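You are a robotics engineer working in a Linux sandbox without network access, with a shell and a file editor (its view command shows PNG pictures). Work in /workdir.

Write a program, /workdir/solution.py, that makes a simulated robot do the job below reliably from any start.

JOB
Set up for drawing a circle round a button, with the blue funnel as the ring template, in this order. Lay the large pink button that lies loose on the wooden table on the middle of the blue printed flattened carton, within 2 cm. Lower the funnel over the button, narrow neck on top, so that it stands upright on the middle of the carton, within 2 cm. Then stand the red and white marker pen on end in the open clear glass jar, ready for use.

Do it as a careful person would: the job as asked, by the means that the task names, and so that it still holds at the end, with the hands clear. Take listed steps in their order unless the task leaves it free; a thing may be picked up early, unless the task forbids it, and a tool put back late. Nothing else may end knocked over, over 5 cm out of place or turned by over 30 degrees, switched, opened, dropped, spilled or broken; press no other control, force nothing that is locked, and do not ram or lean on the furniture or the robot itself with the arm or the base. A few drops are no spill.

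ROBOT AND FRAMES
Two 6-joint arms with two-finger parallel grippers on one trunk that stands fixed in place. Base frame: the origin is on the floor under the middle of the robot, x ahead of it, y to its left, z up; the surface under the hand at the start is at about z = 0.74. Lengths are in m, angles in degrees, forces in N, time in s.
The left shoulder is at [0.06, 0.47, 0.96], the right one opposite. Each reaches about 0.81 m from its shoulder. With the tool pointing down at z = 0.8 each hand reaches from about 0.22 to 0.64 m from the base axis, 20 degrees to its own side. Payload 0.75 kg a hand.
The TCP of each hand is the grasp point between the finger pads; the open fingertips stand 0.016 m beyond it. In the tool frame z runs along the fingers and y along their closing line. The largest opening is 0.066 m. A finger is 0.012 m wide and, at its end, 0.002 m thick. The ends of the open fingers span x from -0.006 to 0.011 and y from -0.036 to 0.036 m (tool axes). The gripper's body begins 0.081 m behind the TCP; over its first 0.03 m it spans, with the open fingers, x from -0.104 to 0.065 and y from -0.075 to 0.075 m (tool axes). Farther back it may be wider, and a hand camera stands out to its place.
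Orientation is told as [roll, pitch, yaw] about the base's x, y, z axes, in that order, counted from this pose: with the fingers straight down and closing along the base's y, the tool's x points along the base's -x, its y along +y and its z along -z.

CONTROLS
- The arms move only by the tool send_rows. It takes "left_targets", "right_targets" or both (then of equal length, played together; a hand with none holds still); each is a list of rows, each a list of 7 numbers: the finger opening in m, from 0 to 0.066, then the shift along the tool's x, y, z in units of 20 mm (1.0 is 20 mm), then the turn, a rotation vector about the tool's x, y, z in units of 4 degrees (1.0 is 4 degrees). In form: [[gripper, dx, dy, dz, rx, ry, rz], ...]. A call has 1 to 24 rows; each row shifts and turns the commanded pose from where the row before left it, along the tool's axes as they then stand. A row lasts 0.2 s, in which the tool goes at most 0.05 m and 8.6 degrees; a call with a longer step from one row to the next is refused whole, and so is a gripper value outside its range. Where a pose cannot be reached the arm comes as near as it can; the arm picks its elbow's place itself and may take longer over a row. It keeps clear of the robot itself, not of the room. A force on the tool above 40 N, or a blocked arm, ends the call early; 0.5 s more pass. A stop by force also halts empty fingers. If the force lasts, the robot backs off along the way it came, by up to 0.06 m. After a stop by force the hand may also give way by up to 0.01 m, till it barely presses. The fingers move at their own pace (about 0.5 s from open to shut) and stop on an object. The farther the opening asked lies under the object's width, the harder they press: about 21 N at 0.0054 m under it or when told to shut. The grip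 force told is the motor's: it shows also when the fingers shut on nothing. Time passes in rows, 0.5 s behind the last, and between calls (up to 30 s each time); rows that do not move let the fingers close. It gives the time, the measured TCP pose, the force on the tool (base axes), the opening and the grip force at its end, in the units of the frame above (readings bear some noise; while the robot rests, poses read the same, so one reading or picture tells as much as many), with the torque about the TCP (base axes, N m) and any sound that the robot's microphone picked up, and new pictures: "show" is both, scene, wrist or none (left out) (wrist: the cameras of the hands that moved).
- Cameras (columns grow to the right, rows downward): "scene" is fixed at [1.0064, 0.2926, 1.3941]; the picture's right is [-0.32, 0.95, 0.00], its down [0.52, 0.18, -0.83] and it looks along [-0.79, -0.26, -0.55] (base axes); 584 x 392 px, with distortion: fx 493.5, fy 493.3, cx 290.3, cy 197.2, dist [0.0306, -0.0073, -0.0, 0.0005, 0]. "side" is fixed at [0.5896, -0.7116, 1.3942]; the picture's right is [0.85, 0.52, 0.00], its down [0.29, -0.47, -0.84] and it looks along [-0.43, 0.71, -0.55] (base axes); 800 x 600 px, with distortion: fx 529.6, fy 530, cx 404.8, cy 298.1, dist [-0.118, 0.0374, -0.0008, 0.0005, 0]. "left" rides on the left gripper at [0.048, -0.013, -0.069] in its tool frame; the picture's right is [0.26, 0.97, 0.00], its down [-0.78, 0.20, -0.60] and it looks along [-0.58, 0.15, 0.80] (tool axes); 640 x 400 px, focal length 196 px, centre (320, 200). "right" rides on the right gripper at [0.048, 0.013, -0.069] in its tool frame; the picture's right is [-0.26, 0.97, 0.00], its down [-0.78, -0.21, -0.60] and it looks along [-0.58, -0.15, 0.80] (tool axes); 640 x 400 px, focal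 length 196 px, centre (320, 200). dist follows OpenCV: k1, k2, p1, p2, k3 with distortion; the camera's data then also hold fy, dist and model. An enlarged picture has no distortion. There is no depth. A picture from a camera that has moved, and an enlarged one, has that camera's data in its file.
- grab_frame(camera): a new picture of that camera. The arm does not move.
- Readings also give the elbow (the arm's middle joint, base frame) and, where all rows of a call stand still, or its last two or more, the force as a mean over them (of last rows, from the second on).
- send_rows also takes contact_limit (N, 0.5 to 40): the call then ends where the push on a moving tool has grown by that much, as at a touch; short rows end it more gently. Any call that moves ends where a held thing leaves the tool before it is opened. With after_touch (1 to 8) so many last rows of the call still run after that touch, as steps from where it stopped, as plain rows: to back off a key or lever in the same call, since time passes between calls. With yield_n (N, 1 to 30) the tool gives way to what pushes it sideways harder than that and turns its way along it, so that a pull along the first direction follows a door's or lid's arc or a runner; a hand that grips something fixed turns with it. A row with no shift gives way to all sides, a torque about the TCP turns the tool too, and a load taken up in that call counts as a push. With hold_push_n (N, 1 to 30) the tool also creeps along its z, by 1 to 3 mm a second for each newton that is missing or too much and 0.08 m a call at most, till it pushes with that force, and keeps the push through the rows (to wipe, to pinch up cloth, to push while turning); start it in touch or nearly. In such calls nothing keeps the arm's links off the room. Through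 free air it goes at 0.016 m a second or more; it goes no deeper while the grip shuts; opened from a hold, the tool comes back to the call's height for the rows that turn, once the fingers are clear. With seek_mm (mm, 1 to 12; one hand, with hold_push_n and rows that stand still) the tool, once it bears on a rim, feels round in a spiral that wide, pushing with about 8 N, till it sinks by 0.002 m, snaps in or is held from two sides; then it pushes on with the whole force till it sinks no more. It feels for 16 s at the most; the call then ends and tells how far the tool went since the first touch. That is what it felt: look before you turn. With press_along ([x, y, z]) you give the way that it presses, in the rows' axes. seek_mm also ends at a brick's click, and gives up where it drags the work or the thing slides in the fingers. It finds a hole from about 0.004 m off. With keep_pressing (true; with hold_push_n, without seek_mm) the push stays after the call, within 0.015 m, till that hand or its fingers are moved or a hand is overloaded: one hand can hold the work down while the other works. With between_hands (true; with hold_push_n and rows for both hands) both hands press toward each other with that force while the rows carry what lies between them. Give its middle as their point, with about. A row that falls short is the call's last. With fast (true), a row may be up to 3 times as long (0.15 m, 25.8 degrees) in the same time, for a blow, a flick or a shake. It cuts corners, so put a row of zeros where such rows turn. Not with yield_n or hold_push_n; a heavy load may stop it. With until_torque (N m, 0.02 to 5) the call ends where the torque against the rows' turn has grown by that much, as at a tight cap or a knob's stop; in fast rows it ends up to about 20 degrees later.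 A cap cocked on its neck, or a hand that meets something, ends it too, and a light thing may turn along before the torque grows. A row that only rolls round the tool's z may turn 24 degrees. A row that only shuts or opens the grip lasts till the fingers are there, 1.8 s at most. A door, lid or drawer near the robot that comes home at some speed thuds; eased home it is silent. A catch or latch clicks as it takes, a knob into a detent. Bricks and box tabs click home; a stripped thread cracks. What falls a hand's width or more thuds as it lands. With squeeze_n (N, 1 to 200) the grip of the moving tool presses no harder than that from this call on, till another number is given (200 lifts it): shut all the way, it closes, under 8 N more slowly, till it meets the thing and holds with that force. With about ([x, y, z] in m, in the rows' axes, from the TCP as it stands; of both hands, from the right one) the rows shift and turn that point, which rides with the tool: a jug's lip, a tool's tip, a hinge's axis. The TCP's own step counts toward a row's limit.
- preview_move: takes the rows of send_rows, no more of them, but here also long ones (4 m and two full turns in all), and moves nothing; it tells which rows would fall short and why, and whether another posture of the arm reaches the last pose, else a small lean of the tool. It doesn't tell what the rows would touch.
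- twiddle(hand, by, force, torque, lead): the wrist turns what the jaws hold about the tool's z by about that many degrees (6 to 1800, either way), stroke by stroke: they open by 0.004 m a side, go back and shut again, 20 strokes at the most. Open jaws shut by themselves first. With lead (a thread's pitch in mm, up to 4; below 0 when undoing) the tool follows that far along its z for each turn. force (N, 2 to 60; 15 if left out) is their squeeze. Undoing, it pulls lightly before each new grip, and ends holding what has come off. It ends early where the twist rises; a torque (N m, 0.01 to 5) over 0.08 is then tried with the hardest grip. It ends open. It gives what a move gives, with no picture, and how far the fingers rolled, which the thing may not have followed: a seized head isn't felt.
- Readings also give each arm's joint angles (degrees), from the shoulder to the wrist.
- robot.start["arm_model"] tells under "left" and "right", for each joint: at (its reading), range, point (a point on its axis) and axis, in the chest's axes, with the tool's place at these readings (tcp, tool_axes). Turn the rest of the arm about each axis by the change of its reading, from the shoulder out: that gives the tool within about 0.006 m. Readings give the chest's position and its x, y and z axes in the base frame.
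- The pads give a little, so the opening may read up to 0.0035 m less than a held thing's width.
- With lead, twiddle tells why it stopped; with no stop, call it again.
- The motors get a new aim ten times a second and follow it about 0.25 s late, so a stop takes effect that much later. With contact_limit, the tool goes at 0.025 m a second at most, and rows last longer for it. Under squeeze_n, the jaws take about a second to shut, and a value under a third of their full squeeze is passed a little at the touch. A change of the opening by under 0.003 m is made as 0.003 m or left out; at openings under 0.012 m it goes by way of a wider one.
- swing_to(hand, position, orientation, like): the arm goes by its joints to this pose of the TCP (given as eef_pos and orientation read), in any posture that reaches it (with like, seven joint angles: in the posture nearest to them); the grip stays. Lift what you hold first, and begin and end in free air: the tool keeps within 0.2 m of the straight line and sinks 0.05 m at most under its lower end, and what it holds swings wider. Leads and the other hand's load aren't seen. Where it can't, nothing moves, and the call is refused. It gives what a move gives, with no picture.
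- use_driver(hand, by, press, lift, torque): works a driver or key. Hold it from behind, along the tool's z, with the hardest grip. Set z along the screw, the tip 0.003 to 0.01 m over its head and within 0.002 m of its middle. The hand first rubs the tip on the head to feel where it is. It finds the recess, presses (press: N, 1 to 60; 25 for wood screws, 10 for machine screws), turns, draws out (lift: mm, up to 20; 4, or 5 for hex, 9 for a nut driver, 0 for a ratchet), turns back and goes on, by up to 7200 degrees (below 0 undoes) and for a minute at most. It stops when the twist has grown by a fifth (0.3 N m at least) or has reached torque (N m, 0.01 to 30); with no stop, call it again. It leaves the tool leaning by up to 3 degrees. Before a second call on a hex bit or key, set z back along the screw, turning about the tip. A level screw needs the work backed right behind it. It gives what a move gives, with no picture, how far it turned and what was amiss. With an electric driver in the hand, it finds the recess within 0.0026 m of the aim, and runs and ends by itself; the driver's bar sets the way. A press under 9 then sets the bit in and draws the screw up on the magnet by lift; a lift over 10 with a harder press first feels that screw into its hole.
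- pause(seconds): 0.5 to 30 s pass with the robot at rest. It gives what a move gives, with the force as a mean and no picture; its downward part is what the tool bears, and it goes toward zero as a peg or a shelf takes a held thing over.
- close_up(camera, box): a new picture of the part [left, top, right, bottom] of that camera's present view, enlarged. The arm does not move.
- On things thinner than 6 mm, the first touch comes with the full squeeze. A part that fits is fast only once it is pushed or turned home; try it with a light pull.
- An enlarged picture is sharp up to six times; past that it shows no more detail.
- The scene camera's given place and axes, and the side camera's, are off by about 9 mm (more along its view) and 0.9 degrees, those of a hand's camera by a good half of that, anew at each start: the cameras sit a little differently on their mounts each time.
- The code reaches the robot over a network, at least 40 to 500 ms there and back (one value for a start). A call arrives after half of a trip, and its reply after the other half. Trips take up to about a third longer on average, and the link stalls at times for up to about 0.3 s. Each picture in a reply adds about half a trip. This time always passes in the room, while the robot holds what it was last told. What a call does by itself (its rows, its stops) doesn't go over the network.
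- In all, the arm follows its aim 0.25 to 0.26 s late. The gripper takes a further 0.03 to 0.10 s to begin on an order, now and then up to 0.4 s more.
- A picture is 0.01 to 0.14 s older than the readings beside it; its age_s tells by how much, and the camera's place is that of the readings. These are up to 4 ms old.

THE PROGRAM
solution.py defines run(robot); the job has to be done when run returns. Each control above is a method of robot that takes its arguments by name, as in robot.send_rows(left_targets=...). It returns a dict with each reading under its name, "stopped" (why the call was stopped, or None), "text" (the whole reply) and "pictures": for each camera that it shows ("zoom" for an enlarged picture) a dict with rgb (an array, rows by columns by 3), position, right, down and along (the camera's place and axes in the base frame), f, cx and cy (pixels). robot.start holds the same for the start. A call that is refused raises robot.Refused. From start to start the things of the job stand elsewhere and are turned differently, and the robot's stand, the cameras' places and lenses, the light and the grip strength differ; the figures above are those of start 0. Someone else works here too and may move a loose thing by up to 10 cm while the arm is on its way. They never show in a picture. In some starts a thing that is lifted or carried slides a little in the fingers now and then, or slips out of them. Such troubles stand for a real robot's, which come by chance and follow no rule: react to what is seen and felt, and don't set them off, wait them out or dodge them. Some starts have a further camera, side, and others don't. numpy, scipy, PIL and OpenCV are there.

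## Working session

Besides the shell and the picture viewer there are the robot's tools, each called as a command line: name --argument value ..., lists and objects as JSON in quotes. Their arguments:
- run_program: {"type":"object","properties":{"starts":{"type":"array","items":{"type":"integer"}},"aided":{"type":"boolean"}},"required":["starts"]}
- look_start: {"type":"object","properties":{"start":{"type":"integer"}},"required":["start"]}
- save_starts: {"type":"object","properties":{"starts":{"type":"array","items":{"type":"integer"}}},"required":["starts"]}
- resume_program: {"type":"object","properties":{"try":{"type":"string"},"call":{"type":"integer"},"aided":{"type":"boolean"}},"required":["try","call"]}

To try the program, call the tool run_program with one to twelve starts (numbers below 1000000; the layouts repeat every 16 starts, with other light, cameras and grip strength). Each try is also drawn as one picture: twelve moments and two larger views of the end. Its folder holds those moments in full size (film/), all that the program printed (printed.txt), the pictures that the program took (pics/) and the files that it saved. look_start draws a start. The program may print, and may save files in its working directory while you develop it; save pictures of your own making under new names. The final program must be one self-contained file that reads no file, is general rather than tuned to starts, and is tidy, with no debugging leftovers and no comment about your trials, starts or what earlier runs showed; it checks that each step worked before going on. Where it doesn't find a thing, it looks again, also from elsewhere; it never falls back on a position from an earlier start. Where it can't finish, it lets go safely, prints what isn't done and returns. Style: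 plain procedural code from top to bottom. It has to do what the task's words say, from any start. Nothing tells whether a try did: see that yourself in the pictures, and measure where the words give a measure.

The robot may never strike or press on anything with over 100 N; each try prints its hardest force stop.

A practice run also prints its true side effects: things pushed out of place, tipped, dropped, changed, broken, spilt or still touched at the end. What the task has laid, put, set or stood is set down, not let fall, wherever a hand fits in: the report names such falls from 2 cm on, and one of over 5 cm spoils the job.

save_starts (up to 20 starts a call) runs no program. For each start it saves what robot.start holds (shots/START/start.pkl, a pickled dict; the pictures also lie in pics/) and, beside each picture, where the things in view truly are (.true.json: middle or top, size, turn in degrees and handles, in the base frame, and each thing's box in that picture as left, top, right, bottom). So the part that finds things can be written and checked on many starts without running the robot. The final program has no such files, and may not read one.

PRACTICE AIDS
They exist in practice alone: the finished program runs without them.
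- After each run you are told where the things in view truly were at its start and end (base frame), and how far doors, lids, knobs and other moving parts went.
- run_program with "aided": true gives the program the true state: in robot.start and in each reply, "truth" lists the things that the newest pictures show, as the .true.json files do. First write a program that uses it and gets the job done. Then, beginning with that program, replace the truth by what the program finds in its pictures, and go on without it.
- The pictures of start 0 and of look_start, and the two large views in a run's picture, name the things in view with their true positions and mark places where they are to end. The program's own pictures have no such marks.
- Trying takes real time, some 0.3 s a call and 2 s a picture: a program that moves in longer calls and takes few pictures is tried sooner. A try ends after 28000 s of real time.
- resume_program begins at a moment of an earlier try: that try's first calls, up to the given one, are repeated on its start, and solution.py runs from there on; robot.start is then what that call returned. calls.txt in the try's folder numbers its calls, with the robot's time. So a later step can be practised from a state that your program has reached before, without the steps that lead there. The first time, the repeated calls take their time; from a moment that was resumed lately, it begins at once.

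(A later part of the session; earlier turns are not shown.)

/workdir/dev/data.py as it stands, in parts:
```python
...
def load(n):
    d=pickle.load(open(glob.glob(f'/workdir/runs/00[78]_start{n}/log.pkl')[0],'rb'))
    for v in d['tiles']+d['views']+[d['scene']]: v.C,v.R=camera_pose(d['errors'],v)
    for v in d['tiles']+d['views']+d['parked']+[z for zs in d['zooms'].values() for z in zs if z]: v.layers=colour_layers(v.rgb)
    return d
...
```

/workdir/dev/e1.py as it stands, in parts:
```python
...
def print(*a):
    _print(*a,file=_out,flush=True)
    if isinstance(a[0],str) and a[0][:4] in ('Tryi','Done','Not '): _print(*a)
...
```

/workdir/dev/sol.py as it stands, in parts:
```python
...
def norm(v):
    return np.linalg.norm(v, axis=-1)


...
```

View /workdir/runs/014_start49/film.png

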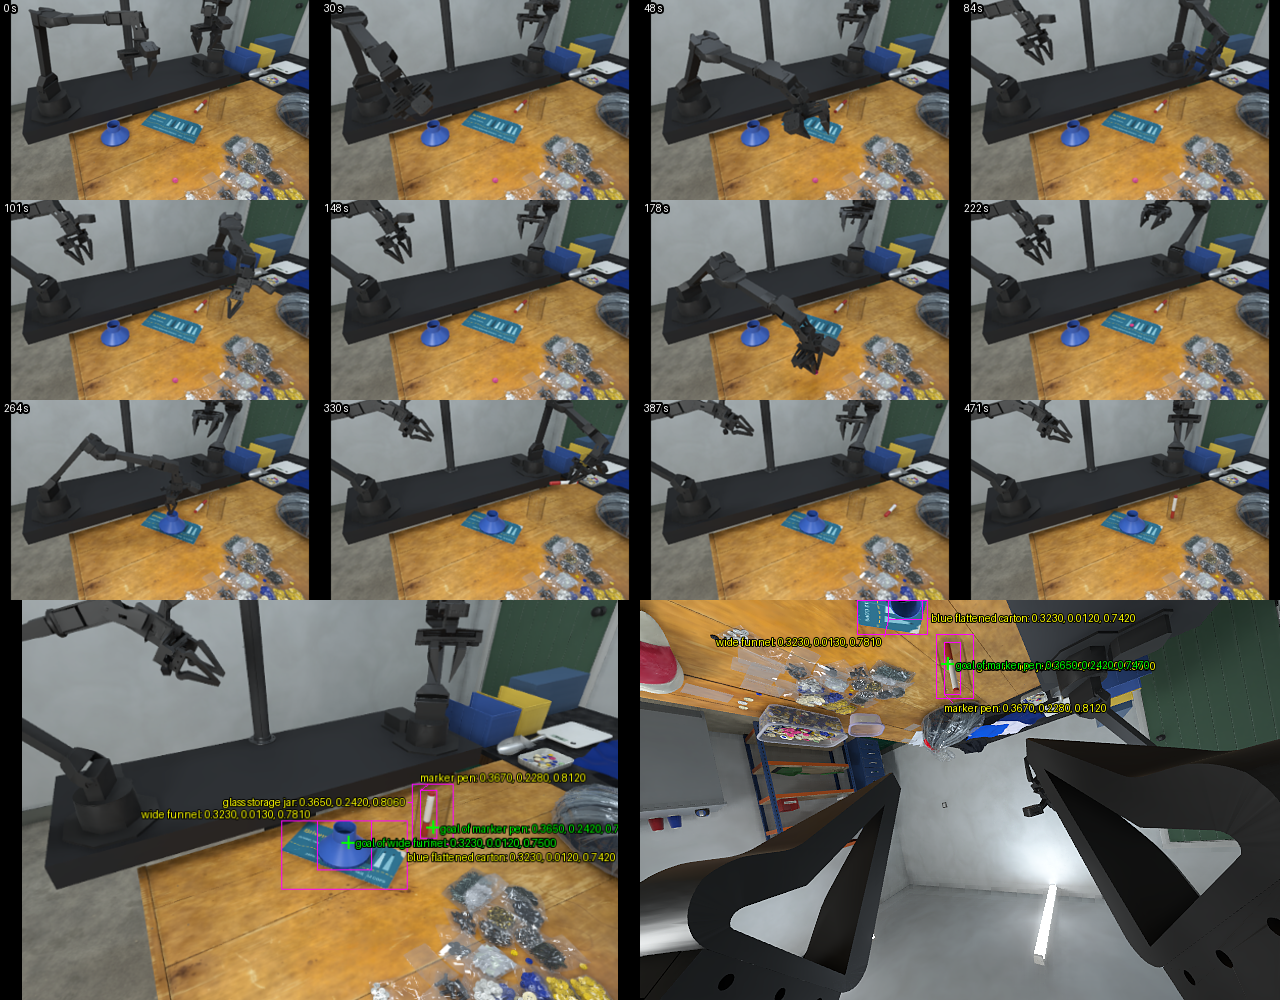

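```bash
cd /workdir/dev; cat > ev.py <<'E'
"""list changes of true poses that happen with no hand near, and slips"""
import pickle,sys,glob,numpy as np
np.set_printoptions(suppress=True,precision=3)
for d in sum([sorted(glob.glob('/workdir/runs/'+a+'*')) for a in sys.argv[1:]],[]):
    try: L=pickle.load(open(d+'/log.pkl','rb'))
    except Exception: continue
    last={}; t=0; P={}; held=None; out=[]; slip=None
    for i,(n,k,r) in enumerate(L):
        t=r.get('t',t)
        for h in('left','right'):
            if h+'_eef_pos' in r: P[h]=np.array(r[h+'_eef_pos'])
        if n=='send_rows' and 'squeeze_n' in k: held=t
        if r.get('stopped'): out.append('  #%d t %.0f STOP %.1fs after grip, %s z %.0f'%(i,t,t-(held or 0),r['stopped'][15:45],1000*(P['left' if 'left_targets' in k else 'right'][2]-.74))); slip=t
        for o in r.get('truth') or []:
            if o['name'][:3]=='bag': continue
            c=np.array(o['centre'])
            if o['name'] in last:
                c0,i0,t0=last[o['name']]
                if np.linalg.norm(c-c0)>.0035 and (o['name'][:4] in('blue','glas') or not(held and held>t0-30)) : out.append('  #%d..%d t %.0f..%.0f %s moved %s'%(i0,i,t0,t,o['name'],(c-c0)*1000))
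            last[o['name']]=c,i,t
    if out: print(d[14:]); print('\n'.join(out))
E
python3 ev.py 011 013 014
```

```text
011_start32
  #10..10 t 18..18 zip bag moved [ 65. -57.  -1.]
  #10..10 t 18..18 zip bag moved [-60. 129.   5.]
  #10..10 t 18..18 zip bag moved [ 101. -133.   -6.]
  #10..11 t 18..18 zip bag moved [-106.   61.    2.]
  #11..11 t 18..18 zip bag moved [ 65. -57.  -1.]
  #11..11 t 18..18 zip bag moved [-60. 129.   5.]
  #11..11 t 18..18 zip bag moved [ 101. -133.   -6.]
  #11..12 t 18..23 zip bag moved [-106.   61.    2.]
  #17..17 t 35..35 zip bag moved [ 65. -57.  -1.]
  #17..17 t 35..35 zip bag moved [41. -4. -1.]
  #17..17 t 35..35 zip bag moved [-101.  133.    6.]
  #17..17 t 35..35 zip bag moved [ 113. -120.   -7.]
  #17..18 t 35..37 zip bag moved [-118.   48.    3.]
  #18..18 t 37..37 zip bag moved [ 65. -57.  -1.]
  #18..18 t 37..37 zip bag moved [41. -4. -1.]
  #18..18 t 37..37 zip bag moved [12. 13. -1.]
  #18..18 t 37..37 zip bag moved [-113.  120.    7.]
  #18..19 t 37..37 zip bag moved [ -5. -72.  -4.]
  #19..19 t 37..37 zip bag moved [ 65. -57.  -1.]
  #19..19 t 37..37 zip bag moved [41. -4. -1.]
  #19..19 t 37..37 zip bag moved [12. 13. -1.]
  #19..19 t 37..37 zip bag moved [-113.  120.    7.]
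  #19..20 t 37..41 zip bag moved [ -5. -72.  -4.]
  #20..20 t 41..41 zip bag moved [ 65. -57.  -1.]
  #20..20 t 41..41 zip bag moved [-60. 129.   5.]
  #20..20 t 41..41 zip bag moved [ 101. -133.   -6.]
  #20..20 t 41..41 zip bag moved [12. 13. -1.]
  #20..21 t 41..41 zip bag moved [-118.   48.    3.]
  #21..21 t 41..41 zip bag moved [ 65. -57.  -1.]
  #21..21 t 41..41 zip bag moved [-60. 129.   5.]
  #21..21 t 41..41 zip bag moved [ 101. -133.   -6.]
  #21..21 t 41..41 zip bag moved [12. 13. -1.]
  #21..22 t 41..47 zip bag moved [-118.   48.    3.]
  #22..22 t 47..47 zip bag moved [ 65. -57.  -1.]
  #22..22 t 47..47 zip bag moved [-60. 129.   5.]
  #22..22 t 47..47 zip bag moved [ 101. -133.   -6.]
  #22..22 t 47..47 zip bag moved [12. 13. -1.]
  #22..23 t 47..51 zip bag moved [-118.   48.    3.]
  #23..23 t 51..51 zip bag moved [ 65. -57.  -1.]
  #23..23 t 51..51 zip bag moved [-60. 129.   5.]
  #23..23 t 51..51 zip bag moved [ 101. -133.   -6.]
  #23..23 t 51..51 zip bag moved [12. 13. -1.]
  #23..24 t 51..51 zip bag moved [-118.   48.    3.]
  #24..24 t 51..51 zip bag moved [ 65. -57.  -1.]
  #24..24 t 51..51 zip bag moved [-60. 129.   5.]
  #24..24 t 51..51 zip bag moved [ 101. -133.   -6.]
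  #24..24 t 51..51 zip bag moved [12. 13. -1.]
  #24..29 t 51..70 zip bag moved [-113.  120.    7.]
  #29..29 t 70..70 zip bag moved [ -5. -72.  -4.]
  #29..30 t 70..70 zip bag moved [ 5. 72.  4.]
  #30..30 t 70..70 zip bag moved [ -5. -72.  -4.]
  #30..31 t 70..75 zip bag moved [ 5. 72.  4.]
  #31..31 t 75..75 zip bag moved [ -5. -72.  -4.]
  #31..32 t 75..77 zip bag moved [ 5. 72.  4.]
  #24..36 t 51..87 small button moved [  8. 295.   0.]
  #41..41 t 99..99 zip bag moved [ -5. -72.  -4.]
  #41..42 t 99..103 zip bag moved [ 5. 72.  4.]
  #42..42 t 103..103 zip bag moved [ -5. -72.  -4.]
  #42..43 t 103..103 zip bag moved [ 5. 72.  4.]
  #43..43 t 103..103 zip bag moved [ -5. -72.  -4.]
  #38..68 t 89..152 small button moved [  -8. -295.    0.]
  #68..68 t 152..152 zip bag moved [ 65. -57.  -1.]
  #68..68 t 152..152 zip bag moved [-60. 129.   5.]
  #68..68 t 152..152 zip bag moved [ 101. -133.   -6.]
  #68..68 t 152..152 zip bag moved [12. 13. -1.]
  #68..69 t 152..154 zip bag moved [-118.   48.    3.]
  #69..69 t 154..154 zip bag moved [ 65. -57.  -1.]
  #69..69 t 154..154 zip bag moved [41. -4. -1.]
  #69..69 t 154..154 zip bag moved [-101.  133.    6.]
  #69..69 t 154..154 zip bag moved [ 113. -120.   -7.]
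  #69..70 t 154..154 zip bag moved [-118.   48.    3.]
  #70..70 t 154..154 zip bag moved [ 65. -57.  -1.]
  #70..70 t 154..154 zip bag moved [41. -4. -1.]
  #70..70 t 154..154 zip bag moved [-101.  133.    6.]
  #70..70 t 154..154 zip bag moved [ 113. -120.   -7.]
  #70..71 t 154..154 zip bag moved [-118.   48.    3.]
  #71..71 t 154..154 zip bag moved [ 65. -57.  -1.]
  #71..71 t 154..154 zip bag moved [41. -4. -1.]
  #71..71 t 154..154 zip bag moved [-101.  133.    6.]
  #71..71 t 154..154 zip bag moved [ 113. -120.   -7.]
  #71..72 t 154..154 zip bag moved [-118.   48.    3.]
  #72..72 t 154..154 zip bag moved [ 65. -57.  -1.]
  #72..72 t 154..154 zip bag moved [41. -4. -1.]
  #72..72 t 154..154 zip bag moved [-101.  133.    6.]
  #72..72 t 154..154 zip bag moved [ 113. -120.   -7.]
  #72..73 t 154..154 zip bag moved [-118.   48.    3.]
  #73..73 t 154..154 zip bag moved [ 65. -57.  -1.]
  #73..73 t 154..154 zip bag moved [41. -4. -1.]
  #73..73 t 154..154 zip bag moved [-101.  133.    6.]
  #73..73 t 154..154 zip bag moved [ 113. -120.   -7.]
  #73..74 t 154..157 zip bag moved [-118.   48.    3.]
  #74..74 t 157..157 zip bag moved [ 65. -57.  -1.]
  #74..74 t 157..157 zip bag moved [41. -4. -1.]
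  #74..74 t 157..157 zip bag moved [-101.  133.    6.]
  #74..74 t 157..157 zip bag moved [ 113. -120.   -7.]
  #74..75 t 157..158 zip bag moved [-118.   48.    3.]
  #75..75 t 158..158 zip bag moved [ 65. -57.  -1.]
  #75..75 t 158..158 zip bag moved [41. -4. -1.]
  #75..75 t 158..158 zip bag moved [-101.  133.    6.]
  #75..75 t 158..158 zip bag moved [ 113. -120.   -7.]
  #75..76 t 158..159 zip bag moved [-118.   48.    3.]
  #76..76 t 159..159 zip bag moved [ 65. -57.  -1.]
  #76..76 t 159..159 zip bag moved [41. -4. -1.]
  #76..76 t 159..159 zip bag moved [-101.  133.    6.]
  #76..76 t 159..159 zip bag moved [ 113. -120.   -7.]
  #76..77 t 159..160 zip bag moved [-118.   48.    3.]
  #77..77 t 160..160 zip bag moved [ 65. -57.  -1.]
  #77..77 t 160..160 zip bag moved [41. -4. -1.]
  #77..77 t 160..160 zip bag moved [-101.  133.    6.]
  #77..77 t 160..160 zip bag moved [ 113. -120.   -7.]
  #77..78 t 160..161 zip bag moved [-118.   48.    3.]
  #78..78 t 161..161 zip bag moved [ 65. -57.  -1.]
  #78..78 t 161..161 zip bag moved [41. -4. -1.]
  #78..78 t 161..161 zip bag moved [-101.  133.    6.]
  #78..78 t 161..161 zip bag moved [ 113. -120.   -7.]
  #78..79 t 161..162 zip bag moved [-118.   48.    3.]
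  #79..79 t 162..162 zip bag moved [ 65. -57.  -1.]
  #79..79 t 162..162 zip bag moved [41. -4. -1.]
  #79..79 t 162..162 zip bag moved [-101.  133.    6.]
  #79..79 t 162..162 zip bag moved [ 113. -120.   -7.]
  #83 t 172 STOP 8.3s after grip, 14 (right hand): the held thin z 77
  #118..118 t 205..205 zip bag moved [ 5. 72.  4.]
  #118..118 t 205..205 zip bag moved [  60. -129.   -5.]
  #118..119 t 205..208 zip bag moved [-65.  57.   1.]
  #119..119 t 208..208 zip bag moved [ 5. 72.  4.]
  #119..119 t 208..208 zip bag moved [  60. -129.   -5.]
  #119..120 t 208..208 zip bag moved [-65.  57.   1.]
  #120..120 t 208..208 zip bag moved [ 5. 72.  4.]
  #120..120 t 208..208 zip bag moved [  60. -129.   -5.]
  #120..121 t 208..208 zip bag moved [-65.  57.   1.]
  #121..121 t 208..208 zip bag moved [ 5. 72.  4.]
  #121..121 t 208..208 zip bag moved [  60. -129.   -5.]
  #121..122 t 208..208 zip bag moved [-65.  57.   1.]
  #122..122 t 208..208 zip bag moved [ 5. 72.  4.]
  #122..122 t 208..208 zip bag moved [  60. -129.   -5.]
  #122..123 t 208..208 zip bag moved [-65.  57.   1.]
  #123..123 t 208..208 zip bag moved [ 5. 72.  4.]
  #123..123 t 208..208 zip bag moved [  60. -129.   -5.]
  #123..124 t 208..211 zip bag moved [-65.  57.   1.]
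  #124..124 t 211..211 zip bag moved [ 5. 72.  4.]
  #124..124 t 211..211 zip bag moved [  60. -129.   -5.]
  #124..125 t 211..212 zip bag moved [-65.  57.   1.]
  #125..125 t 212..212 zip bag moved [ 5. 72.  4.]
  #125..125 t 212..212 zip bag moved [  60. -129.   -5.]
  #125..126 t 212..213 zip bag moved [-65.  57.   1.]
  #126..126 t 213..213 zip bag moved [ 5. 72.  4.]
  #126..126 t 213..213 zip bag moved [  60. -129.   -5.]
  #126..127 t 213..214 zip bag moved [-65.  57.   1.]
  #127..127 t 214..214 zip bag moved [ 5. 72.  4.]
  #127..127 t 214..214 zip bag moved [  60. -129.   -5.]
  #127..128 t 214..215 zip bag moved [-65.  57.   1.]
  #128..128 t 215..215 zip bag moved [ 5. 72.  4.]
  #128..128 t 215..215 zip bag moved [  60. -129.   -5.]
  #128..129 t 215..216 zip bag moved [-65.  57.   1.]
  #129..129 t 216..216 zip bag moved [ 5. 72.  4.]
  #129..129 t 216..216 zip bag moved [  60. -129.   -5.]
  #129..130 t 216..218 blue flattened carton moved [ 3. -2.  0.]
  #209..209 t 328..328 zip bag moved [ -5. -72.  -4.]
  #209..210 t 328..328 zip bag moved [ 5. 72.  4.]
  #210..210 t 328..328 zip bag moved [ -5. -72.  -4.]
  #210..211 t 328..328 zip bag moved [ 5. 72.  4.]
  #211..211 t 328..328 zip bag moved [ -5. -72.  -4.]
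  #211..212 t 328..328 zip bag moved [ 5. 72.  4.]
  #212..212 t 328..328 zip bag moved [ -5. -72.  -4.]
  #212..213 t 328..328 zip bag moved [ 5. 72.  4.]
  #213..213 t 328..328 zip bag moved [ -5. -72.  -4.]
  #213..214 t 328..331 zip bag moved [ 5. 72.  4.]
  #214..214 t 331..331 zip bag moved [ -5. -72.  -4.]
  #214..215 t 331..333 zip bag moved [ 5. 72.  4.]
  #215..215 t 333..333 zip bag moved [ -5. -72.  -4.]
  #215..216 t 333..334 zip bag moved [ 5. 72.  4.]
  #216..216 t 334..334 zip bag moved [ -5. -72.  -4.]
  #216..217 t 334..335 zip bag moved [ 5. 72.  4.]
  #217..217 t 335..335 zip bag moved [ -5. -72.  -4.]
  #217..218 t 335..336 zip bag moved [ 5. 72.  4.]
  #218..218 t 336..336 zip bag moved [ -5. -72.  -4.]
  #218..219 t 336..336 zip bag moved [ 5. 72.  4.]
  #219..219 t 336..336 zip bag moved [ -5. -72.  -4.]
  #243..244 t 368..370 marker pen moved [ 0.  0. -8.]
  #244..245 t 370..370 marker pen moved [ 1.  0. -9.]
  #245..246 t 370..371 marker pen moved [-1. -1. -5.]
011_start34
  #10..10 t 19..19 zip bag moved [ 5. 72.  4.]
  #10..10 t 19..19 zip bag moved [  60. -129.   -5.]
  #10..11 t 19..19 zip bag moved [-65.  57.   1.]
  #11..11 t 19..19 zip bag moved [ 5. 72.  4.]
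  #11..11 t 19..19 zip bag moved [  60. -129.   -5.]
  #11..12 t 19..25 zip bag moved [-65.  57.   1.]
  #12..12 t 25..25 zip bag moved [ 5. 72.  4.]
  #12..13 t 25..27 zip bag moved [ -5. -72.  -4.]
  #17..17 t 38..38 zip bag moved [ 65. -57.  -1.]
  #17..17 t 38..38 zip bag moved [-60. 129.   5.]
  #17..17 t 38..38 zip bag moved [ 101. -133.   -6.]
  #17..17 t 38..38 zip bag moved [13. 13. -1.]
  #17..18 t 38..40 zip bag moved [-119.   48.    3.]
  #18..18 t 40..40 zip bag moved [ 65. -57.  -1.]
  #18..18 t 40..40 zip bag moved [-60. 129.   5.]
  #18..18 t 40..40 zip bag moved [ 101. -133.   -6.]
  #18..18 t 40..40 zip bag moved [13. 13. -1.]
  #18..19 t 40..40 zip bag moved [-119.   48.    3.]
  #19..19 t 40..40 zip bag moved [ 65. -57.  -1.]
  #19..19 t 40..40 zip bag moved [-60. 129.   5.]
  #19..19 t 40..40 zip bag moved [ 101. -133.   -6.]
  #19..19 t 40..40 zip bag moved [13. 13. -1.]
  #19..20 t 40..44 zip bag moved [-119.   48.    3.]
  #20..20 t 44..44 zip bag moved [ 5. 72.  4.]
  #20..20 t 44..44 zip bag moved [  60. -129.   -5.]
  #20..20 t 44..44 zip bag moved [41. -4. -1.]
  #20..21 t 44..44 zip bag moved [-106.   61.    2.]
  #21..21 t 44..44 zip bag moved [ 5. 72.  4.]
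  #21..21 t 44..44 zip bag moved [  60. -129.   -5.]
  #21..21 t 44..44 zip bag moved [41. -4. -1.]
  #21..22 t 44..50 zip bag moved [-106.   61.    2.]
  #22..22 t 50..50 zip bag moved [ 5. 72.  4.]
  #22..22 t 50..50 zip bag moved [  60. -129.   -5.]
  #22..22 t 50..50 zip bag moved [41. -4. -1.]
  #22..23 t 50..55 zip bag moved [-106.   61.    2.]
  #23..23 t 55..55 zip bag moved [ 5. 72.  4.]
  #23..23 t 55..55 zip bag moved [  60. -129.   -5.]
  #23..23 t 55..55 zip bag moved [41. -4. -1.]
  #23..24 t 55..55 zip bag moved [-106.   61.    2.]
  #24..24 t 55..55 zip bag moved [ 5. 72.  4.]
  #24..24 t 55..55 zip bag moved [  60. -129.   -5.]
  #24..24 t 55..55 zip bag moved [41. -4. -1.]
  #24..29 t 55..74 zip bag moved [-101.  133.    6.]
  #24..36 t 55..92 small button moved [  8. 295.   0.]
  #43..68 t 109..160 zip bag moved [ -5. -72.  -4.]
  #68..68 t 160..160 zip bag moved [ 5. 72.  4.]
  #41..68 t 104..160 small button moved [  -8. -295.    0.]
  #68..68 t 160..160 zip bag moved [  60. -129.   -5.]
  #68..69 t 160..162 zip bag moved [-65.  57.   1.]
  #69..69 t 162..162 zip bag moved [ 65. -57.  -1.]
  #69..69 t 162..162 zip bag moved [-60. 129.   5.]
  #69..69 t 162..162 zip bag moved [ 101. -133.   -6.]
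  #69..70 t 162..162 zip bag moved [-106.   61.    2.]
  #70..70 t 162..162 zip bag moved [ 65. -57.  -1.]
  #70..70 t 162..162 zip bag moved [-60. 129.   5.]
  #70..70 t 162..162 zip bag moved [ 101. -133.   -6.]
  #70..71 t 162..162 zip bag moved [-106.   61.    2.]
  #71..71 t 162..162 zip bag moved [ 65. -57.  -1.]
  #71..71 t 162..162 zip bag moved [-60. 129.   5.]
  #71..71 t 162..162 zip bag moved [ 101. -133.   -6.]
  #71..72 t 162..162 zip bag moved [-106.   61.    2.]
  #72..72 t 162..162 zip bag moved [ 65. -57.  -1.]
  #72..72 t 162..162 zip bag moved [-60. 129.   5.]
  #72..72 t 162..162 zip bag moved [ 101. -133.   -6.]
  #72..73 t 162..162 zip bag moved [-106.   61.    2.]
  #73..73 t 162..162 zip bag moved [ 65. -57.  -1.]
  #73..73 t 162..162 zip bag moved [-60. 129.   5.]
  #73..73 t 162..162 zip bag moved [ 101. -133.   -6.]
  #73..74 t 162..165 zip bag moved [-106.   61.    2.]
  #74..74 t 165..165 zip bag moved [ 65. -57.  -1.]
  #74..74 t 165..165 zip bag moved [-60. 129.   5.]
  #74..74 t 165..165 zip bag moved [ 101. -133.   -6.]
  #74..75 t 165..167 zip bag moved [-106.   61.    2.]
  #75..75 t 167..167 zip bag moved [ 65. -57.  -1.]
  #75..75 t 167..167 zip bag moved [-60. 129.   5.]
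  #75..75 t 167..167 zip bag moved [ 101. -133.   -6.]
  #75..76 t 167..168 zip bag moved [-106.   61.    2.]
  #76..76 t 168..168 zip bag moved [ 65. -57.  -1.]
  #76..76 t 168..168 zip bag moved [-60. 129.   5.]
  #76..76 t 168..168 zip bag moved [ 101. -133.   -6.]
  #76..77 t 168..169 zip bag moved [-106.   61.    2.]
  #77..77 t 169..169 zip bag moved [ 65. -57.  -1.]
  #77..77 t 169..169 zip bag moved [-60. 129.   5.]
  #77..77 t 169..169 zip bag moved [ 101. -133.   -6.]
  #77..78 t 169..170 zip bag moved [-106.   61.    2.]
  #78..78 t 170..170 zip bag moved [ 65. -57.  -1.]
  #78..78 t 170..170 zip bag moved [-60. 129.   5.]
  #78..78 t 170..170 zip bag moved [ 101. -133.   -6.]
  #78..79 t 170..171 zip bag moved [-106.   61.    2.]
  #79..79 t 171..171 zip bag moved [ 65. -57.  -1.]
  #79..79 t 171..171 zip bag moved [-60. 129.   5.]
  #79..79 t 171..171 zip bag moved [ 101. -133.   -6.]
  #112..113 t 222..226 wide funnel moved [20. 47.  0.]
  #164..164 t 302..302 large button moved [-73. 730.   8.]
  #164..164 t 302..302 large button moved [-51.   7.  -7.]
  #164..165 t 302..302 large button moved [ 124. -737.   -1.]
  #165..165 t 302..302 large button moved [-73. 730.   8.]
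  #165..165 t 302..302 large button moved [-51.   7.  -7.]
  #165..166 t 302..306 large button moved [ 124. -737.   -1.]
  #166..166 t 306..306 large button moved [-73. 730.   8.]
  #166..166 t 306..306 large button moved [-51.   7.  -7.]
  #166..167 t 306..307 large button moved [ 124. -737.   -1.]
  #167..167 t 307..307 large button moved [-73. 730.   8.]
  #167..167 t 307..307 large button moved [-51.   7.  -7.]
< truncated lines 288-3300 >
.....42 zip bag moved [ 101. -133.   -6.]
  #20..20 t 42..42 zip bag moved [12. 13. -1.]
  #20..21 t 42..42 zip bag moved [-118.   48.    3.]
  #21..21 t 42..42 zip bag moved [ 65. -57.  -1.]
  #21..21 t 42..42 zip bag moved [-60. 129.   5.]
  #21..21 t 42..42 zip bag moved [ 101. -133.   -6.]
  #21..21 t 42..42 zip bag moved [12. 13. -1.]
  #21..22 t 42..48 zip bag moved [-118.   48.    3.]
  #22..22 t 48..48 zip bag moved [ 65. -57.  -1.]
  #22..22 t 48..48 zip bag moved [-60. 129.   5.]
  #22..22 t 48..48 zip bag moved [ 101. -133.   -6.]
  #22..22 t 48..48 zip bag moved [12. 13. -1.]
  #22..23 t 48..52 zip bag moved [-118.   48.    3.]
  #23..23 t 52..52 zip bag moved [ 65. -57.  -1.]
  #23..23 t 52..52 zip bag moved [-60. 129.   5.]
  #23..23 t 52..52 zip bag moved [ 101. -133.   -6.]
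  #23..23 t 52..52 zip bag moved [12. 13. -1.]
  #23..24 t 52..52 zip bag moved [-118.   48.    3.]
  #24..24 t 52..52 zip bag moved [ 65. -57.  -1.]
  #24..24 t 52..52 zip bag moved [-60. 129.   5.]
  #24..24 t 52..52 zip bag moved [ 101. -133.   -6.]
  #24..24 t 52..52 zip bag moved [12. 13. -1.]
  #24..28 t 52..67 zip bag moved [-113.  120.    7.]
  #29..29 t 71..71 zip bag moved [ -5. -72.  -4.]
  #29..30 t 71..71 zip bag moved [ 5. 72.  4.]
  #30..30 t 71..71 zip bag moved [ -5. -72.  -4.]
  #30..31 t 71..77 zip bag moved [ 5. 72.  4.]
  #31..31 t 77..77 zip bag moved [ -5. -72.  -4.]
  #31..32 t 77..79 zip bag moved [ 5. 72.  4.]
  #32..32 t 79..79 zip bag moved [ -5. -72.  -4.]
  #32..33 t 79..79 zip bag moved [ 5. 72.  4.]
  #33..33 t 79..79 zip bag moved [ -5. -72.  -4.]
  #24..34 t 52..84 small button moved [  8. 295.   0.]
  #33..36 t 79..89 zip bag moved [ 5. 72.  4.]
  #41..41 t 101..101 zip bag moved [ -5. -72.  -4.]
  #41..42 t 101..106 zip bag moved [ 5. 72.  4.]
  #42..42 t 106..106 zip bag moved [ -5. -72.  -4.]
  #42..43 t 106..106 zip bag moved [ 5. 72.  4.]
  #43..43 t 106..106 zip bag moved [ -5. -72.  -4.]
  #43..65 t 106..160 small button moved [  -8. -295.    0.]
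  #65..65 t 160..160 zip bag moved [ 65. -57.  -1.]
  #65..65 t 160..160 zip bag moved [-60. 129.   5.]
  #65..65 t 160..160 zip bag moved [ 101. -133.   -6.]
  #65..65 t 160..160 zip bag moved [12. 13. -1.]
  #65..66 t 160..163 zip bag moved [-118.   48.    3.]
  #66..66 t 163..163 zip bag moved [ 65. -57.  -1.]
  #66..66 t 163..163 zip bag moved [41. -4. -1.]
  #66..66 t 163..163 zip bag moved [12. 13. -1.]
  #66..66 t 163..163 zip bag moved [-113.  120.    7.]
  #66..67 t 163..163 zip bag moved [ -5. -72.  -4.]
  #67..67 t 163..163 zip bag moved [ 65. -57.  -1.]
  #67..67 t 163..163 zip bag moved [41. -4. -1.]
  #67..67 t 163..163 zip bag moved [12. 13. -1.]
  #67..67 t 163..163 zip bag moved [-113.  120.    7.]
  #67..68 t 163..163 zip bag moved [ -5. -72.  -4.]
  #68..68 t 163..163 zip bag moved [ 65. -57.  -1.]
  #68..68 t 163..163 zip bag moved [41. -4. -1.]
  #68..68 t 163..163 zip bag moved [12. 13. -1.]
  #68..68 t 163..163 zip bag moved [-113.  120.    7.]
  #68..69 t 163..163 zip bag moved [ -5. -72.  -4.]
  #69..69 t 163..163 zip bag moved [ 65. -57.  -1.]
  #69..69 t 163..163 zip bag moved [41. -4. -1.]
  #69..69 t 163..163 zip bag moved [12. 13. -1.]
  #69..69 t 163..163 zip bag moved [-113.  120.    7.]
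  #69..70 t 163..163 zip bag moved [ -5. -72.  -4.]
  #70..70 t 163..163 zip bag moved [ 65. -57.  -1.]
  #70..70 t 163..163 zip bag moved [41. -4. -1.]
  #70..70 t 163..163 zip bag moved [12. 13. -1.]
  #70..70 t 163..163 zip bag moved [-113.  120.    7.]
  #70..71 t 163..167 zip bag moved [ -5. -72.  -4.]
  #71..71 t 167..167 zip bag moved [ 65. -57.  -1.]
  #71..71 t 167..167 zip bag moved [41. -4. -1.]
  #71..71 t 167..167 zip bag moved [12. 13. -1.]
  #71..71 t 167..167 zip bag moved [-113.  120.    7.]
  #71..72 t 167..169 zip bag moved [ -5. -72.  -4.]
  #72..72 t 169..169 zip bag moved [ 65. -57.  -1.]
  #72..72 t 169..169 zip bag moved [41. -4. -1.]
  #72..72 t 169..169 zip bag moved [12. 13. -1.]
  #72..72 t 169..169 zip bag moved [-113.  120.    7.]
  #72..73 t 169..170 zip bag moved [ -5. -72.  -4.]
  #73..73 t 170..170 zip bag moved [ 65. -57.  -1.]
  #73..73 t 170..170 zip bag moved [41. -4. -1.]
  #73..73 t 170..170 zip bag moved [12. 13. -1.]
  #73..73 t 170..170 zip bag moved [-113.  120.    7.]
  #73..74 t 170..171 zip bag moved [ -5. -72.  -4.]
  #74..74 t 171..171 zip bag moved [ 65. -57.  -1.]
  #74..74 t 171..171 zip bag moved [41. -4. -1.]
  #74..74 t 171..171 zip bag moved [12. 13. -1.]
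  #74..74 t 171..171 zip bag moved [-113.  120.    7.]
  #74..75 t 171..172 zip bag moved [ -5. -72.  -4.]
  #75..75 t 172..172 zip bag moved [ 65. -57.  -1.]
  #75..75 t 172..172 zip bag moved [41. -4. -1.]
  #75..75 t 172..172 zip bag moved [12. 13. -1.]
  #75..75 t 172..172 zip bag moved [-113.  120.    7.]
  #75..76 t 172..173 zip bag moved [ -5. -72.  -4.]
  #76..76 t 173..173 zip bag moved [ 65. -57.  -1.]
  #76..76 t 173..173 zip bag moved [41. -4. -1.]
  #76..76 t 173..173 zip bag moved [12. 13. -1.]
  #76..76 t 173..173 zip bag moved [-113.  120.    7.]
  #186..186 t 341..341 large button moved [-63. 800.   8.]
  #186..187 t 341..341 large button moved [  63. -800.   -8.]
  #187..187 t 341..341 large button moved [-63. 800.   8.]
  #187..188 t 341..341 large button moved [  63. -800.   -8.]
  #191..192 t 341..347 marker pen moved [ 1. 41.  4.]
  #193..193 t 347..347 large button moved [-63. 800.   8.]
  #193..193 t 347..347 large button moved [ 3. 23. -7.]
  #193..193 t 347..347 button moved [-20.  17.   0.]
  #193..194 t 347..347 large button moved [  60. -823.   -1.]
  #193..194 t 347..347 button moved [ 20. -17.   0.]
  #194..194 t 347..347 large button moved [-63. 800.   8.]
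  #194..194 t 347..347 large button moved [ 3. 23. -7.]
  #194..194 t 347..347 button moved [-20.  17.   0.]
  #194..195 t 347..347 large button moved [  60. -823.   -1.]
  #194..195 t 347..347 button moved [ 20. -17.   0.]
  #195..195 t 347..347 large button moved [-63. 800.   8.]
  #195..195 t 347..347 large button moved [-24.  -8.  -3.]
  #195..195 t 347..347 button moved [-20.  17.   0.]
  #195..195 t 347..347 button moved [20.  9. -3.]
  #195..196 t 347..347 large button moved [  87. -792.   -5.]
  #195..196 t 347..347 button moved [  0. -26.   3.]
  #196..196 t 347..347 large button moved [-63. 800.   8.]
  #196..196 t 347..347 large button moved [-24.  -8.  -3.]
  #196..196 t 347..347 button moved [-20.  17.   0.]
  #196..196 t 347..347 button moved [20.  9. -3.]
  #196..197 t 347..347 large button moved [  87. -792.   -5.]
  #197..197 t 347..347 large button moved [-60. 798.   5.]
  #196..197 t 347..347 button moved [  0. -26.   3.]
  #197..197 t 347..347 large button moved [-3.  2.  3.]
  #197..197 t 347..347 large button moved [ 3. 23. -7.]
  #197..197 t 347..347 button moved [-20.  17.   0.]
  #197..198 t 347..347 large button moved [  60. -823.   -1.]
  #198..198 t 347..347 large button moved [-60. 798.   5.]
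  #197..198 t 347..347 button moved [ 20. -17.   0.]
  #198..198 t 347..347 large button moved [-3.  2.  3.]
  #198..198 t 347..347 large button moved [ 3. 23. -7.]
  #198..198 t 347..347 button moved [-20.  17.   0.]
  #198..199 t 347..347 large button moved [  60. -823.   -1.]
  #199..199 t 347..347 large button moved [-60. 798.   5.]
  #198..199 t 347..347 button moved [ 20. -17.   0.]
  #199..199 t 347..347 button moved [ 0. 26. -3.]
  #199..199 t 347..347 button moved [ 0. 20.  0.]
  #199..200 t 347..347 large button moved [  60. -798.   -5.]
  #200..200 t 347..347 large button moved [-60. 798.   5.]
  #199..200 t 347..347 button moved [  0. -46.   3.]
  #200..200 t 347..347 button moved [ 0. 26. -3.]
  #200..200 t 347..347 button moved [ 0. 20.  0.]
  #200..201 t 347..353 large button moved [  60. -798.   -5.]
  #200..201 t 347..353 marker pen moved [  1.   3. -10.]
  #201..201 t 353..353 large button moved [-60. 798.   5.]
  #200..201 t 347..353 button moved [  0. -46.   3.]
  #201..201 t 353..353 button moved [ 0. 26. -3.]
  #201..201 t 353..353 button moved [ 0. 20.  0.]
  #201..202 t 353..354 large button moved [  60. -798.   -5.]
  #201..202 t 353..354 marker pen moved [ -1.  -1. -12.]
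  #202..202 t 354..354 large button moved [-60. 798.   5.]
  #201..202 t 353..354 button moved [  0. -46.   3.]
  #202..202 t 354..354 button moved [ 0. 26. -3.]
  #202..202 t 354..354 button moved [ 0. 20.  0.]
  #202..203 t 354..355 large button moved [  60. -798.   -5.]
  #202..203 t 354..355 marker pen moved [  0.  -1. -10.]
  #203..203 t 355..355 large button moved [-60. 798.   5.]
  #202..203 t 354..355 button moved [  0. -46.   3.]
  #203..203 t 355..355 button moved [ 0. 26. -3.]
  #203..203 t 355..355 button moved [ 0. 20.  0.]
  #203..204 t 355..356 large button moved [  60. -798.   -5.]
  #203..204 t 355..356 marker pen moved [ 2.  1. -7.]
  #204..204 t 356..356 large button moved [-60. 798.   5.]
  #203..204 t 355..356 button moved [  0. -46.   3.]
  #204..204 t 356..356 button moved [ 0. 26. -3.]
  #204..204 t 356..356 button moved [ 0. 20.  0.]
  #204..205 t 356..358 large button moved [  60. -798.   -5.]
  #204..205 t 356..358 marker pen moved [-1. -1. -7.]
  #205..205 t 358..358 large button moved [-60. 798.   5.]
  #204..205 t 356..358 button moved [  0. -46.   3.]
  #205..205 t 358..358 button moved [ 0. 26. -3.]
  #205..205 t 358..358 button moved [ 0. 20.  0.]
  #205..206 t 358..358 large button moved [  60. -798.   -5.]
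  #205..206 t 358..358 marker pen moved [-1. -1. -5.]
  #206..206 t 358..358 large button moved [-60. 798.   5.]
  #205..206 t 358..358 button moved [  0. -46.   3.]
  #206..206 t 358..358 button moved [ 0. 26. -3.]
  #206..206 t 358..358 button moved [ 0. 20.  0.]
  #206..207 t 358..361 large button moved [  60. -798.   -5.]
  #207..207 t 361..361 large button moved [-60. 798.   5.]
  #206..207 t 358..361 button moved [  0. -46.   3.]
  #207..207 t 361..361 button moved [ 0. 26. -3.]
  #207..207 t 361..361 button moved [ 0. 20.  0.]
  #207..208 t 361..363 large button moved [  60. -798.   -5.]
  #208..208 t 363..363 large button moved [-60. 798.   5.]
  #207..208 t 361..363 button moved [  0. -46.   3.]
  #208..208 t 363..363 button moved [ 0. 26. -3.]
  #208..208 t 363..363 button moved [ 0. 20.  0.]
  #208..209 t 363..366 large button moved [  60. -798.   -5.]
  #209..209 t 366..366 large button moved [-60. 798.   5.]
  #208..209 t 363..366 button moved [  0. -46.   3.]
  #209..209 t 366..366 button moved [ 0. 26. -3.]
  #209..209 t 366..366 button moved [ 0. 20.  0.]
  #209..210 t 366..372 large button moved [  60. -798.   -5.]
  #209..229 t 366..394 button moved [-20. -29.   3.]
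  #229..229 t 394..394 large button moved [-82. 822.   4.]
  #229..229 t 394..394 large button moved [ 3. 13.  4.]
  #229..229 t 394..394 button moved [ 1. 26. -3.]
  #229..229 t 394..394 button moved [-19.   1.   0.]
  #229..230 t 394..394 large button moved [  79. -835.   -8.]
  #229..230 t 394..394 button moved [ 18. -27.   3.]
  #230..230 t 394..394 large button moved [-82. 822.   4.]
  #230..230 t 394..394 large button moved [ 3. 13.  4.]
  #230..230 t 394..394 button moved [ 1. 26. -3.]
  #230..230 t 394..394 button moved [-19.   1.   0.]
  #230..231 t 394..394 large button moved [  79. -835.   -8.]
  #230..231 t 394..394 button moved [ 38. -44.   3.]
  #231..231 t 394..394 large button moved [-63. 800.   8.]
  #231..231 t 394..394 large button moved [-24.  -8.  -3.]
  #231..231 t 394..394 button moved [-20.  17.   0.]
  #231..231 t 394..394 button moved [20.  9. -3.]
  #231..231 t 394..394 large button moved [ 5. 30. -1.]
  #231..231 t 394..394 large button moved [-33. -15.  -3.]
  #231..232 t 394..394 large button moved [ 115. -807.   -1.]
  #231..232 t 394..394 button moved [  0. -26.   3.]
  #232..232 t 394..394 large button moved [-63. 800.   8.]
  #232..232 t 394..394 large button moved [-24.  -8.  -3.]
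  #232..232 t 394..394 button moved [-20.  17.   0.]
  #232..232 t 394..394 button moved [20.  9. -3.]
  #232..232 t 394..394 large button moved [ 5. 30. -1.]
  #232..232 t 394..394 large button moved [-33. -15.  -3.]
  #232..233 t 394..398 large button moved [ 115. -807.   -1.]
  #232..233 t 394..398 button moved [  0. -26.   3.]
  #233..233 t 398..398 large button moved [-63. 800.   8.]
  #233..233 t 398..398 large button moved [-24.  -8.  -3.]
  #233..233 t 398..398 button moved [-20.  17.   0.]
  #233..233 t 398..398 button moved [20.  9. -3.]
  #233..233 t 398..398 large button moved [ 5. 30. -1.]
  #233..233 t 398..398 large button moved [-33. -15.  -3.]
  #233..234 t 398..400 large button moved [ 115. -807.   -1.]
  #233..234 t 398..400 button moved [  0. -26.   3.]
  #234..234 t 400..400 large button moved [-63. 800.   8.]
  #234..234 t 400..400 large button moved [-24.  -8.  -3.]
  #234..234 t 400..400 button moved [-20.  17.   0.]
  #234..234 t 400..400 button moved [20.  9. -3.]
  #234..234 t 400..400 large button moved [ 5. 30. -1.]
  #234..234 t 400..400 large button moved [-33. -15.  -3.]
  #234..235 t 400..401 large button moved [ 115. -807.   -1.]
  #234..235 t 400..401 button moved [  0. -26.   3.]
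  #235..235 t 401..401 large button moved [-63. 800.   8.]
  #235..235 t 401..401 large button moved [-24.  -8.  -3.]
  #235..235 t 401..401 button moved [-20.  17.   0.]
  #235..235 t 401..401 button moved [20.  9. -3.]
  #235..235 t 401..401 large button moved [ 5. 30. -1.]
  #235..235 t 401..401 large button moved [-33. -15.  -3.]
  #235..236 t 401..402 large button moved [ 115. -807.   -1.]
  #235..236 t 401..402 button moved [  0. -26.   3.]
  #236..236 t 402..402 large button moved [-63. 800.   8.]
  #236..236 t 402..402 large button moved [-24.  -8.  -3.]
  #236..236 t 402..402 button moved [-20.  17.   0.]
  #236..236 t 402..402 button moved [20.  9. -3.]
  #236..236 t 402..402 large button moved [ 5. 30. -1.]
  #236..236 t 402..402 large button moved [-33. -15.  -3.]
  #236..237 t 402..403 large button moved [ 115. -807.   -1.]
  #236..237 t 402..403 button moved [  0. -26.   3.]
  #237..237 t 403..403 large button moved [-63. 800.   8.]
  #237..237 t 403..403 large button moved [-24.  -8.  -3.]
  #237..237 t 403..403 button moved [-20.  17.   0.]
  #237..237 t 403..403 button moved [20.  9. -3.]
  #237..237 t 403..403 large button moved [ 5. 30. -1.]
  #237..237 t 403..403 large button moved [-33. -15.  -3.]
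  #237..238 t 403..404 large button moved [ 115. -807.   -1.]
  #237..238 t 403..404 button moved [  0. -26.   3.]
  #238..238 t 404..404 large button moved [-63. 800.   8.]
  #238..238 t 404..404 large button moved [-24.  -8.  -3.]
  #238..238 t 404..404 button moved [-20.  17.   0.]
  #238..238 t 404..404 button moved [20.  9. -3.]
  #238..238 t 404..404 large button moved [ 5. 30. -1.]
  #238..238 t 404..404 large button moved [-33. -15.  -3.]
  #256..257 t 436..438 marker pen moved [ 0.  1. -9.]
  #257..258 t 438..439 marker pen moved [ 0.  0. -8.]
  #258..259 t 439..440 marker pen moved [ 2.  1. -8.]
  #259..260 t 440..441 marker pen moved [-1.  0. -6.]
```

```bash
cd /workdir/dev
python3 - <<'E'
t=open('ev.py').read()
t=t.replace("if o['name'][:3]=='bag': continue","if o['name'] not in('large button','blue flattened carton','wide funnel','marker pen','glass storage jar') or o['centre'][1]>.55: continue")
t=t.replace("if np.linalg.norm(c-c0)>.0035 and (o['name'][:4] in('blue','glas') or not(held and held>t0-30))","if np.linalg.norm(c-c0)>.0045 and max(c[2],c0[2])<.81 and (o['name'][:4] in('blue','glas') or not(held and held>t0-60))")
t=t.replace("if out: print(d[14:]); print('\\n'.join(out))","if out: print(d[14:],' |'.join(out[:5]))")
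open('ev.py','w').write(t)
E
python3 ev.py 011 013 014 | cut -c1-420 | head -20
```

```text
011_start32   #83 t 172 STOP 8.3s after grip, 14 (right hand): the held thin z 77
013_start33   #82 t 170 STOP 7.6s after grip, 9 (right hand): the held thing z 66
013_start40   #136 t 270 STOP 3.1s after grip, 8 (right hand): the held thing z 117 |  #284 t 478 STOP 9.7s after grip, 20 (left hand): the held thing z 139
014_start41   #117..118 t 258..258 wide funnel moved [ 4.  7. -1.]
014_start43   #68..69 t 157..159 wide funnel moved [-95.  -2.   0.] |  #175 t 307 STOP 2.6s after grip, 8 (left hand): the held thing  z 73
014_start44   #83 t 189 STOP 10.3s after grip, 19 (right hand): the held thin z 65 |  #179 t 321 STOP 3.1s after grip, 9 (right hand): the held thing z 113 |  #276 t 456 STOP 2.6s after grip, 8 (left hand): the held thing  z 59
014_start45   #93..94 t 208..209 blue flattened carton moved [ 5. -2.  0.]
014_start46   #128 t 257 STOP 2.9s after grip, 9 (right hand): the held thing z 115
```

```bash
cd /workdir; sed -n 1,2p runs/014_start41/dev.txt; awk '$1>=225 && $1<=300 || $1 ~ /^[0-9]+:/' runs/014_start41/dev.txt | cut -c1-170 | head -20; echo; sed -n 7,18p runs/014_start45/dev.txt | cut -c1-170
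```

```text
misfit 0.0004 matches 14 [ 1.2 -0.2 -0.4 -3.8 -1.8 -0.9] [ 0.9  0.1 -0.3 -3.7  1.4  0.6]
 127 #49   notice carton True [ 0.395  -0.0436  0.744 ] hd -169 moved -1.0 0.74
       20:(0.2 -0.1 -0.1|4) 12:(0.9 -0.4 0.9|4) 5:(-0.4 -2.1 -0.7|4) -2:(-1.4 -2.6 0.8|10) left -0.7
       20:(-1.4 -2.1 -1.5|4) 12:(-0.4 -0.9 -0.3|5) 5:(-0.2 -0.5 0.5|5) 0:(2.5 0.4 1.5|5) left 1.5
 232 #114 NEXT funnel button 3.1 funnel 281.5
 258 #121   notice funnel True [ 0.456 -0.253  0.74 ] hd 0 moved 78.5 [0.8  0.75 0.66]
 266 #127 lower right p [ 0.4581 -0.2525  0.808 ] az 15 tilt 0 flip 0 cost 0.6
       20:(-1.4 1.6 -0.9|5) 12:(-0.9 1.9 0.6|6) 5:(0.6 0.9 0.7|5) 0:(-0.4 0.4 0.4|6) left 0.4
 280 #134   fingers 0 0.056 12.6 [ 0.4576 -0.2538  0.8071]
 285 #136   carry 11 top 50 room 128
 290 #141 lower right p [ 0.3965 -0.0419  0.8111] az 40 tilt 0 flip 0 cost 0.6
       20:(-0.5 0.0 -1.5|4) 12:(0.1 0.8 0.7|5) 5:(-0.6 1.6 0.9|5) 0:(-1.4 0.1 -0.4|3) left -0.4
       20:(0.4 0.3 -1.4|5) 12:(0.6 -0.0 0.7|4) 5:(-0.4 0.9 0.7|7) 0:(-0.6 1.0 -0.4|8) left -0.4
       20:(0.9 0.4 -0.2|6) 12:(-0.0 1.2 -0.5|5) 5:(-0.6 1.3 0.2|4) 0:(0.9 -1.0 0.8|5) left 0.8

 149 #65 NEXT button button 282.8 funnel 234.3
 173 #73 lower right p [ 0.5734 -0.1067  0.7578] az 45 tilt 20 flip 0 cost 1.7
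       20:(-4.5 -1.0 -4.7|5) 12:(-3.0 0.4 -3.0|5) 5:(-2.1 0.9 -1.6|4) -1:(-0.6 0.4 1.3|7) left -0.2
 185 #80   fingers 0 0.0192 31.5 [ 0.5757 -0.1071  0.7576]
 191 #82   carry 9 top 51 room 29
 195 #87 lower right p [0.3589 0.0778 0.7618] az 70 tilt 20 flip 0 cost 0.8
       20:(0.4 -1.3 1.8|5) 12:(0.9 -2.0 -1.1|5) 5:(0.9 -2.0 -0.0|6) 0:(0.0 -0.5 -1.1|5) left -1.1
 209 #94   fingers 0.038 0.0381 0.0 [0.3588 0.0782 0.7613]
 223 #103   notice carton True [0.3626 0.0746 0.744 ] hd 33 moved 4.7 [0.68 0.63 0.7 ]
 223 #113 NEXT funnel button 2.1 funnel 230.6
 246 #121   notice carton True [0.3635 0.0746 0.744 ] hd 33 moved 0.9 [0.43 0.27 0.32]
 246 #121 lower right p [ 0.4192 -0.1503  0.8095] az 45 tilt 15 flip 0 cost 1.2
```

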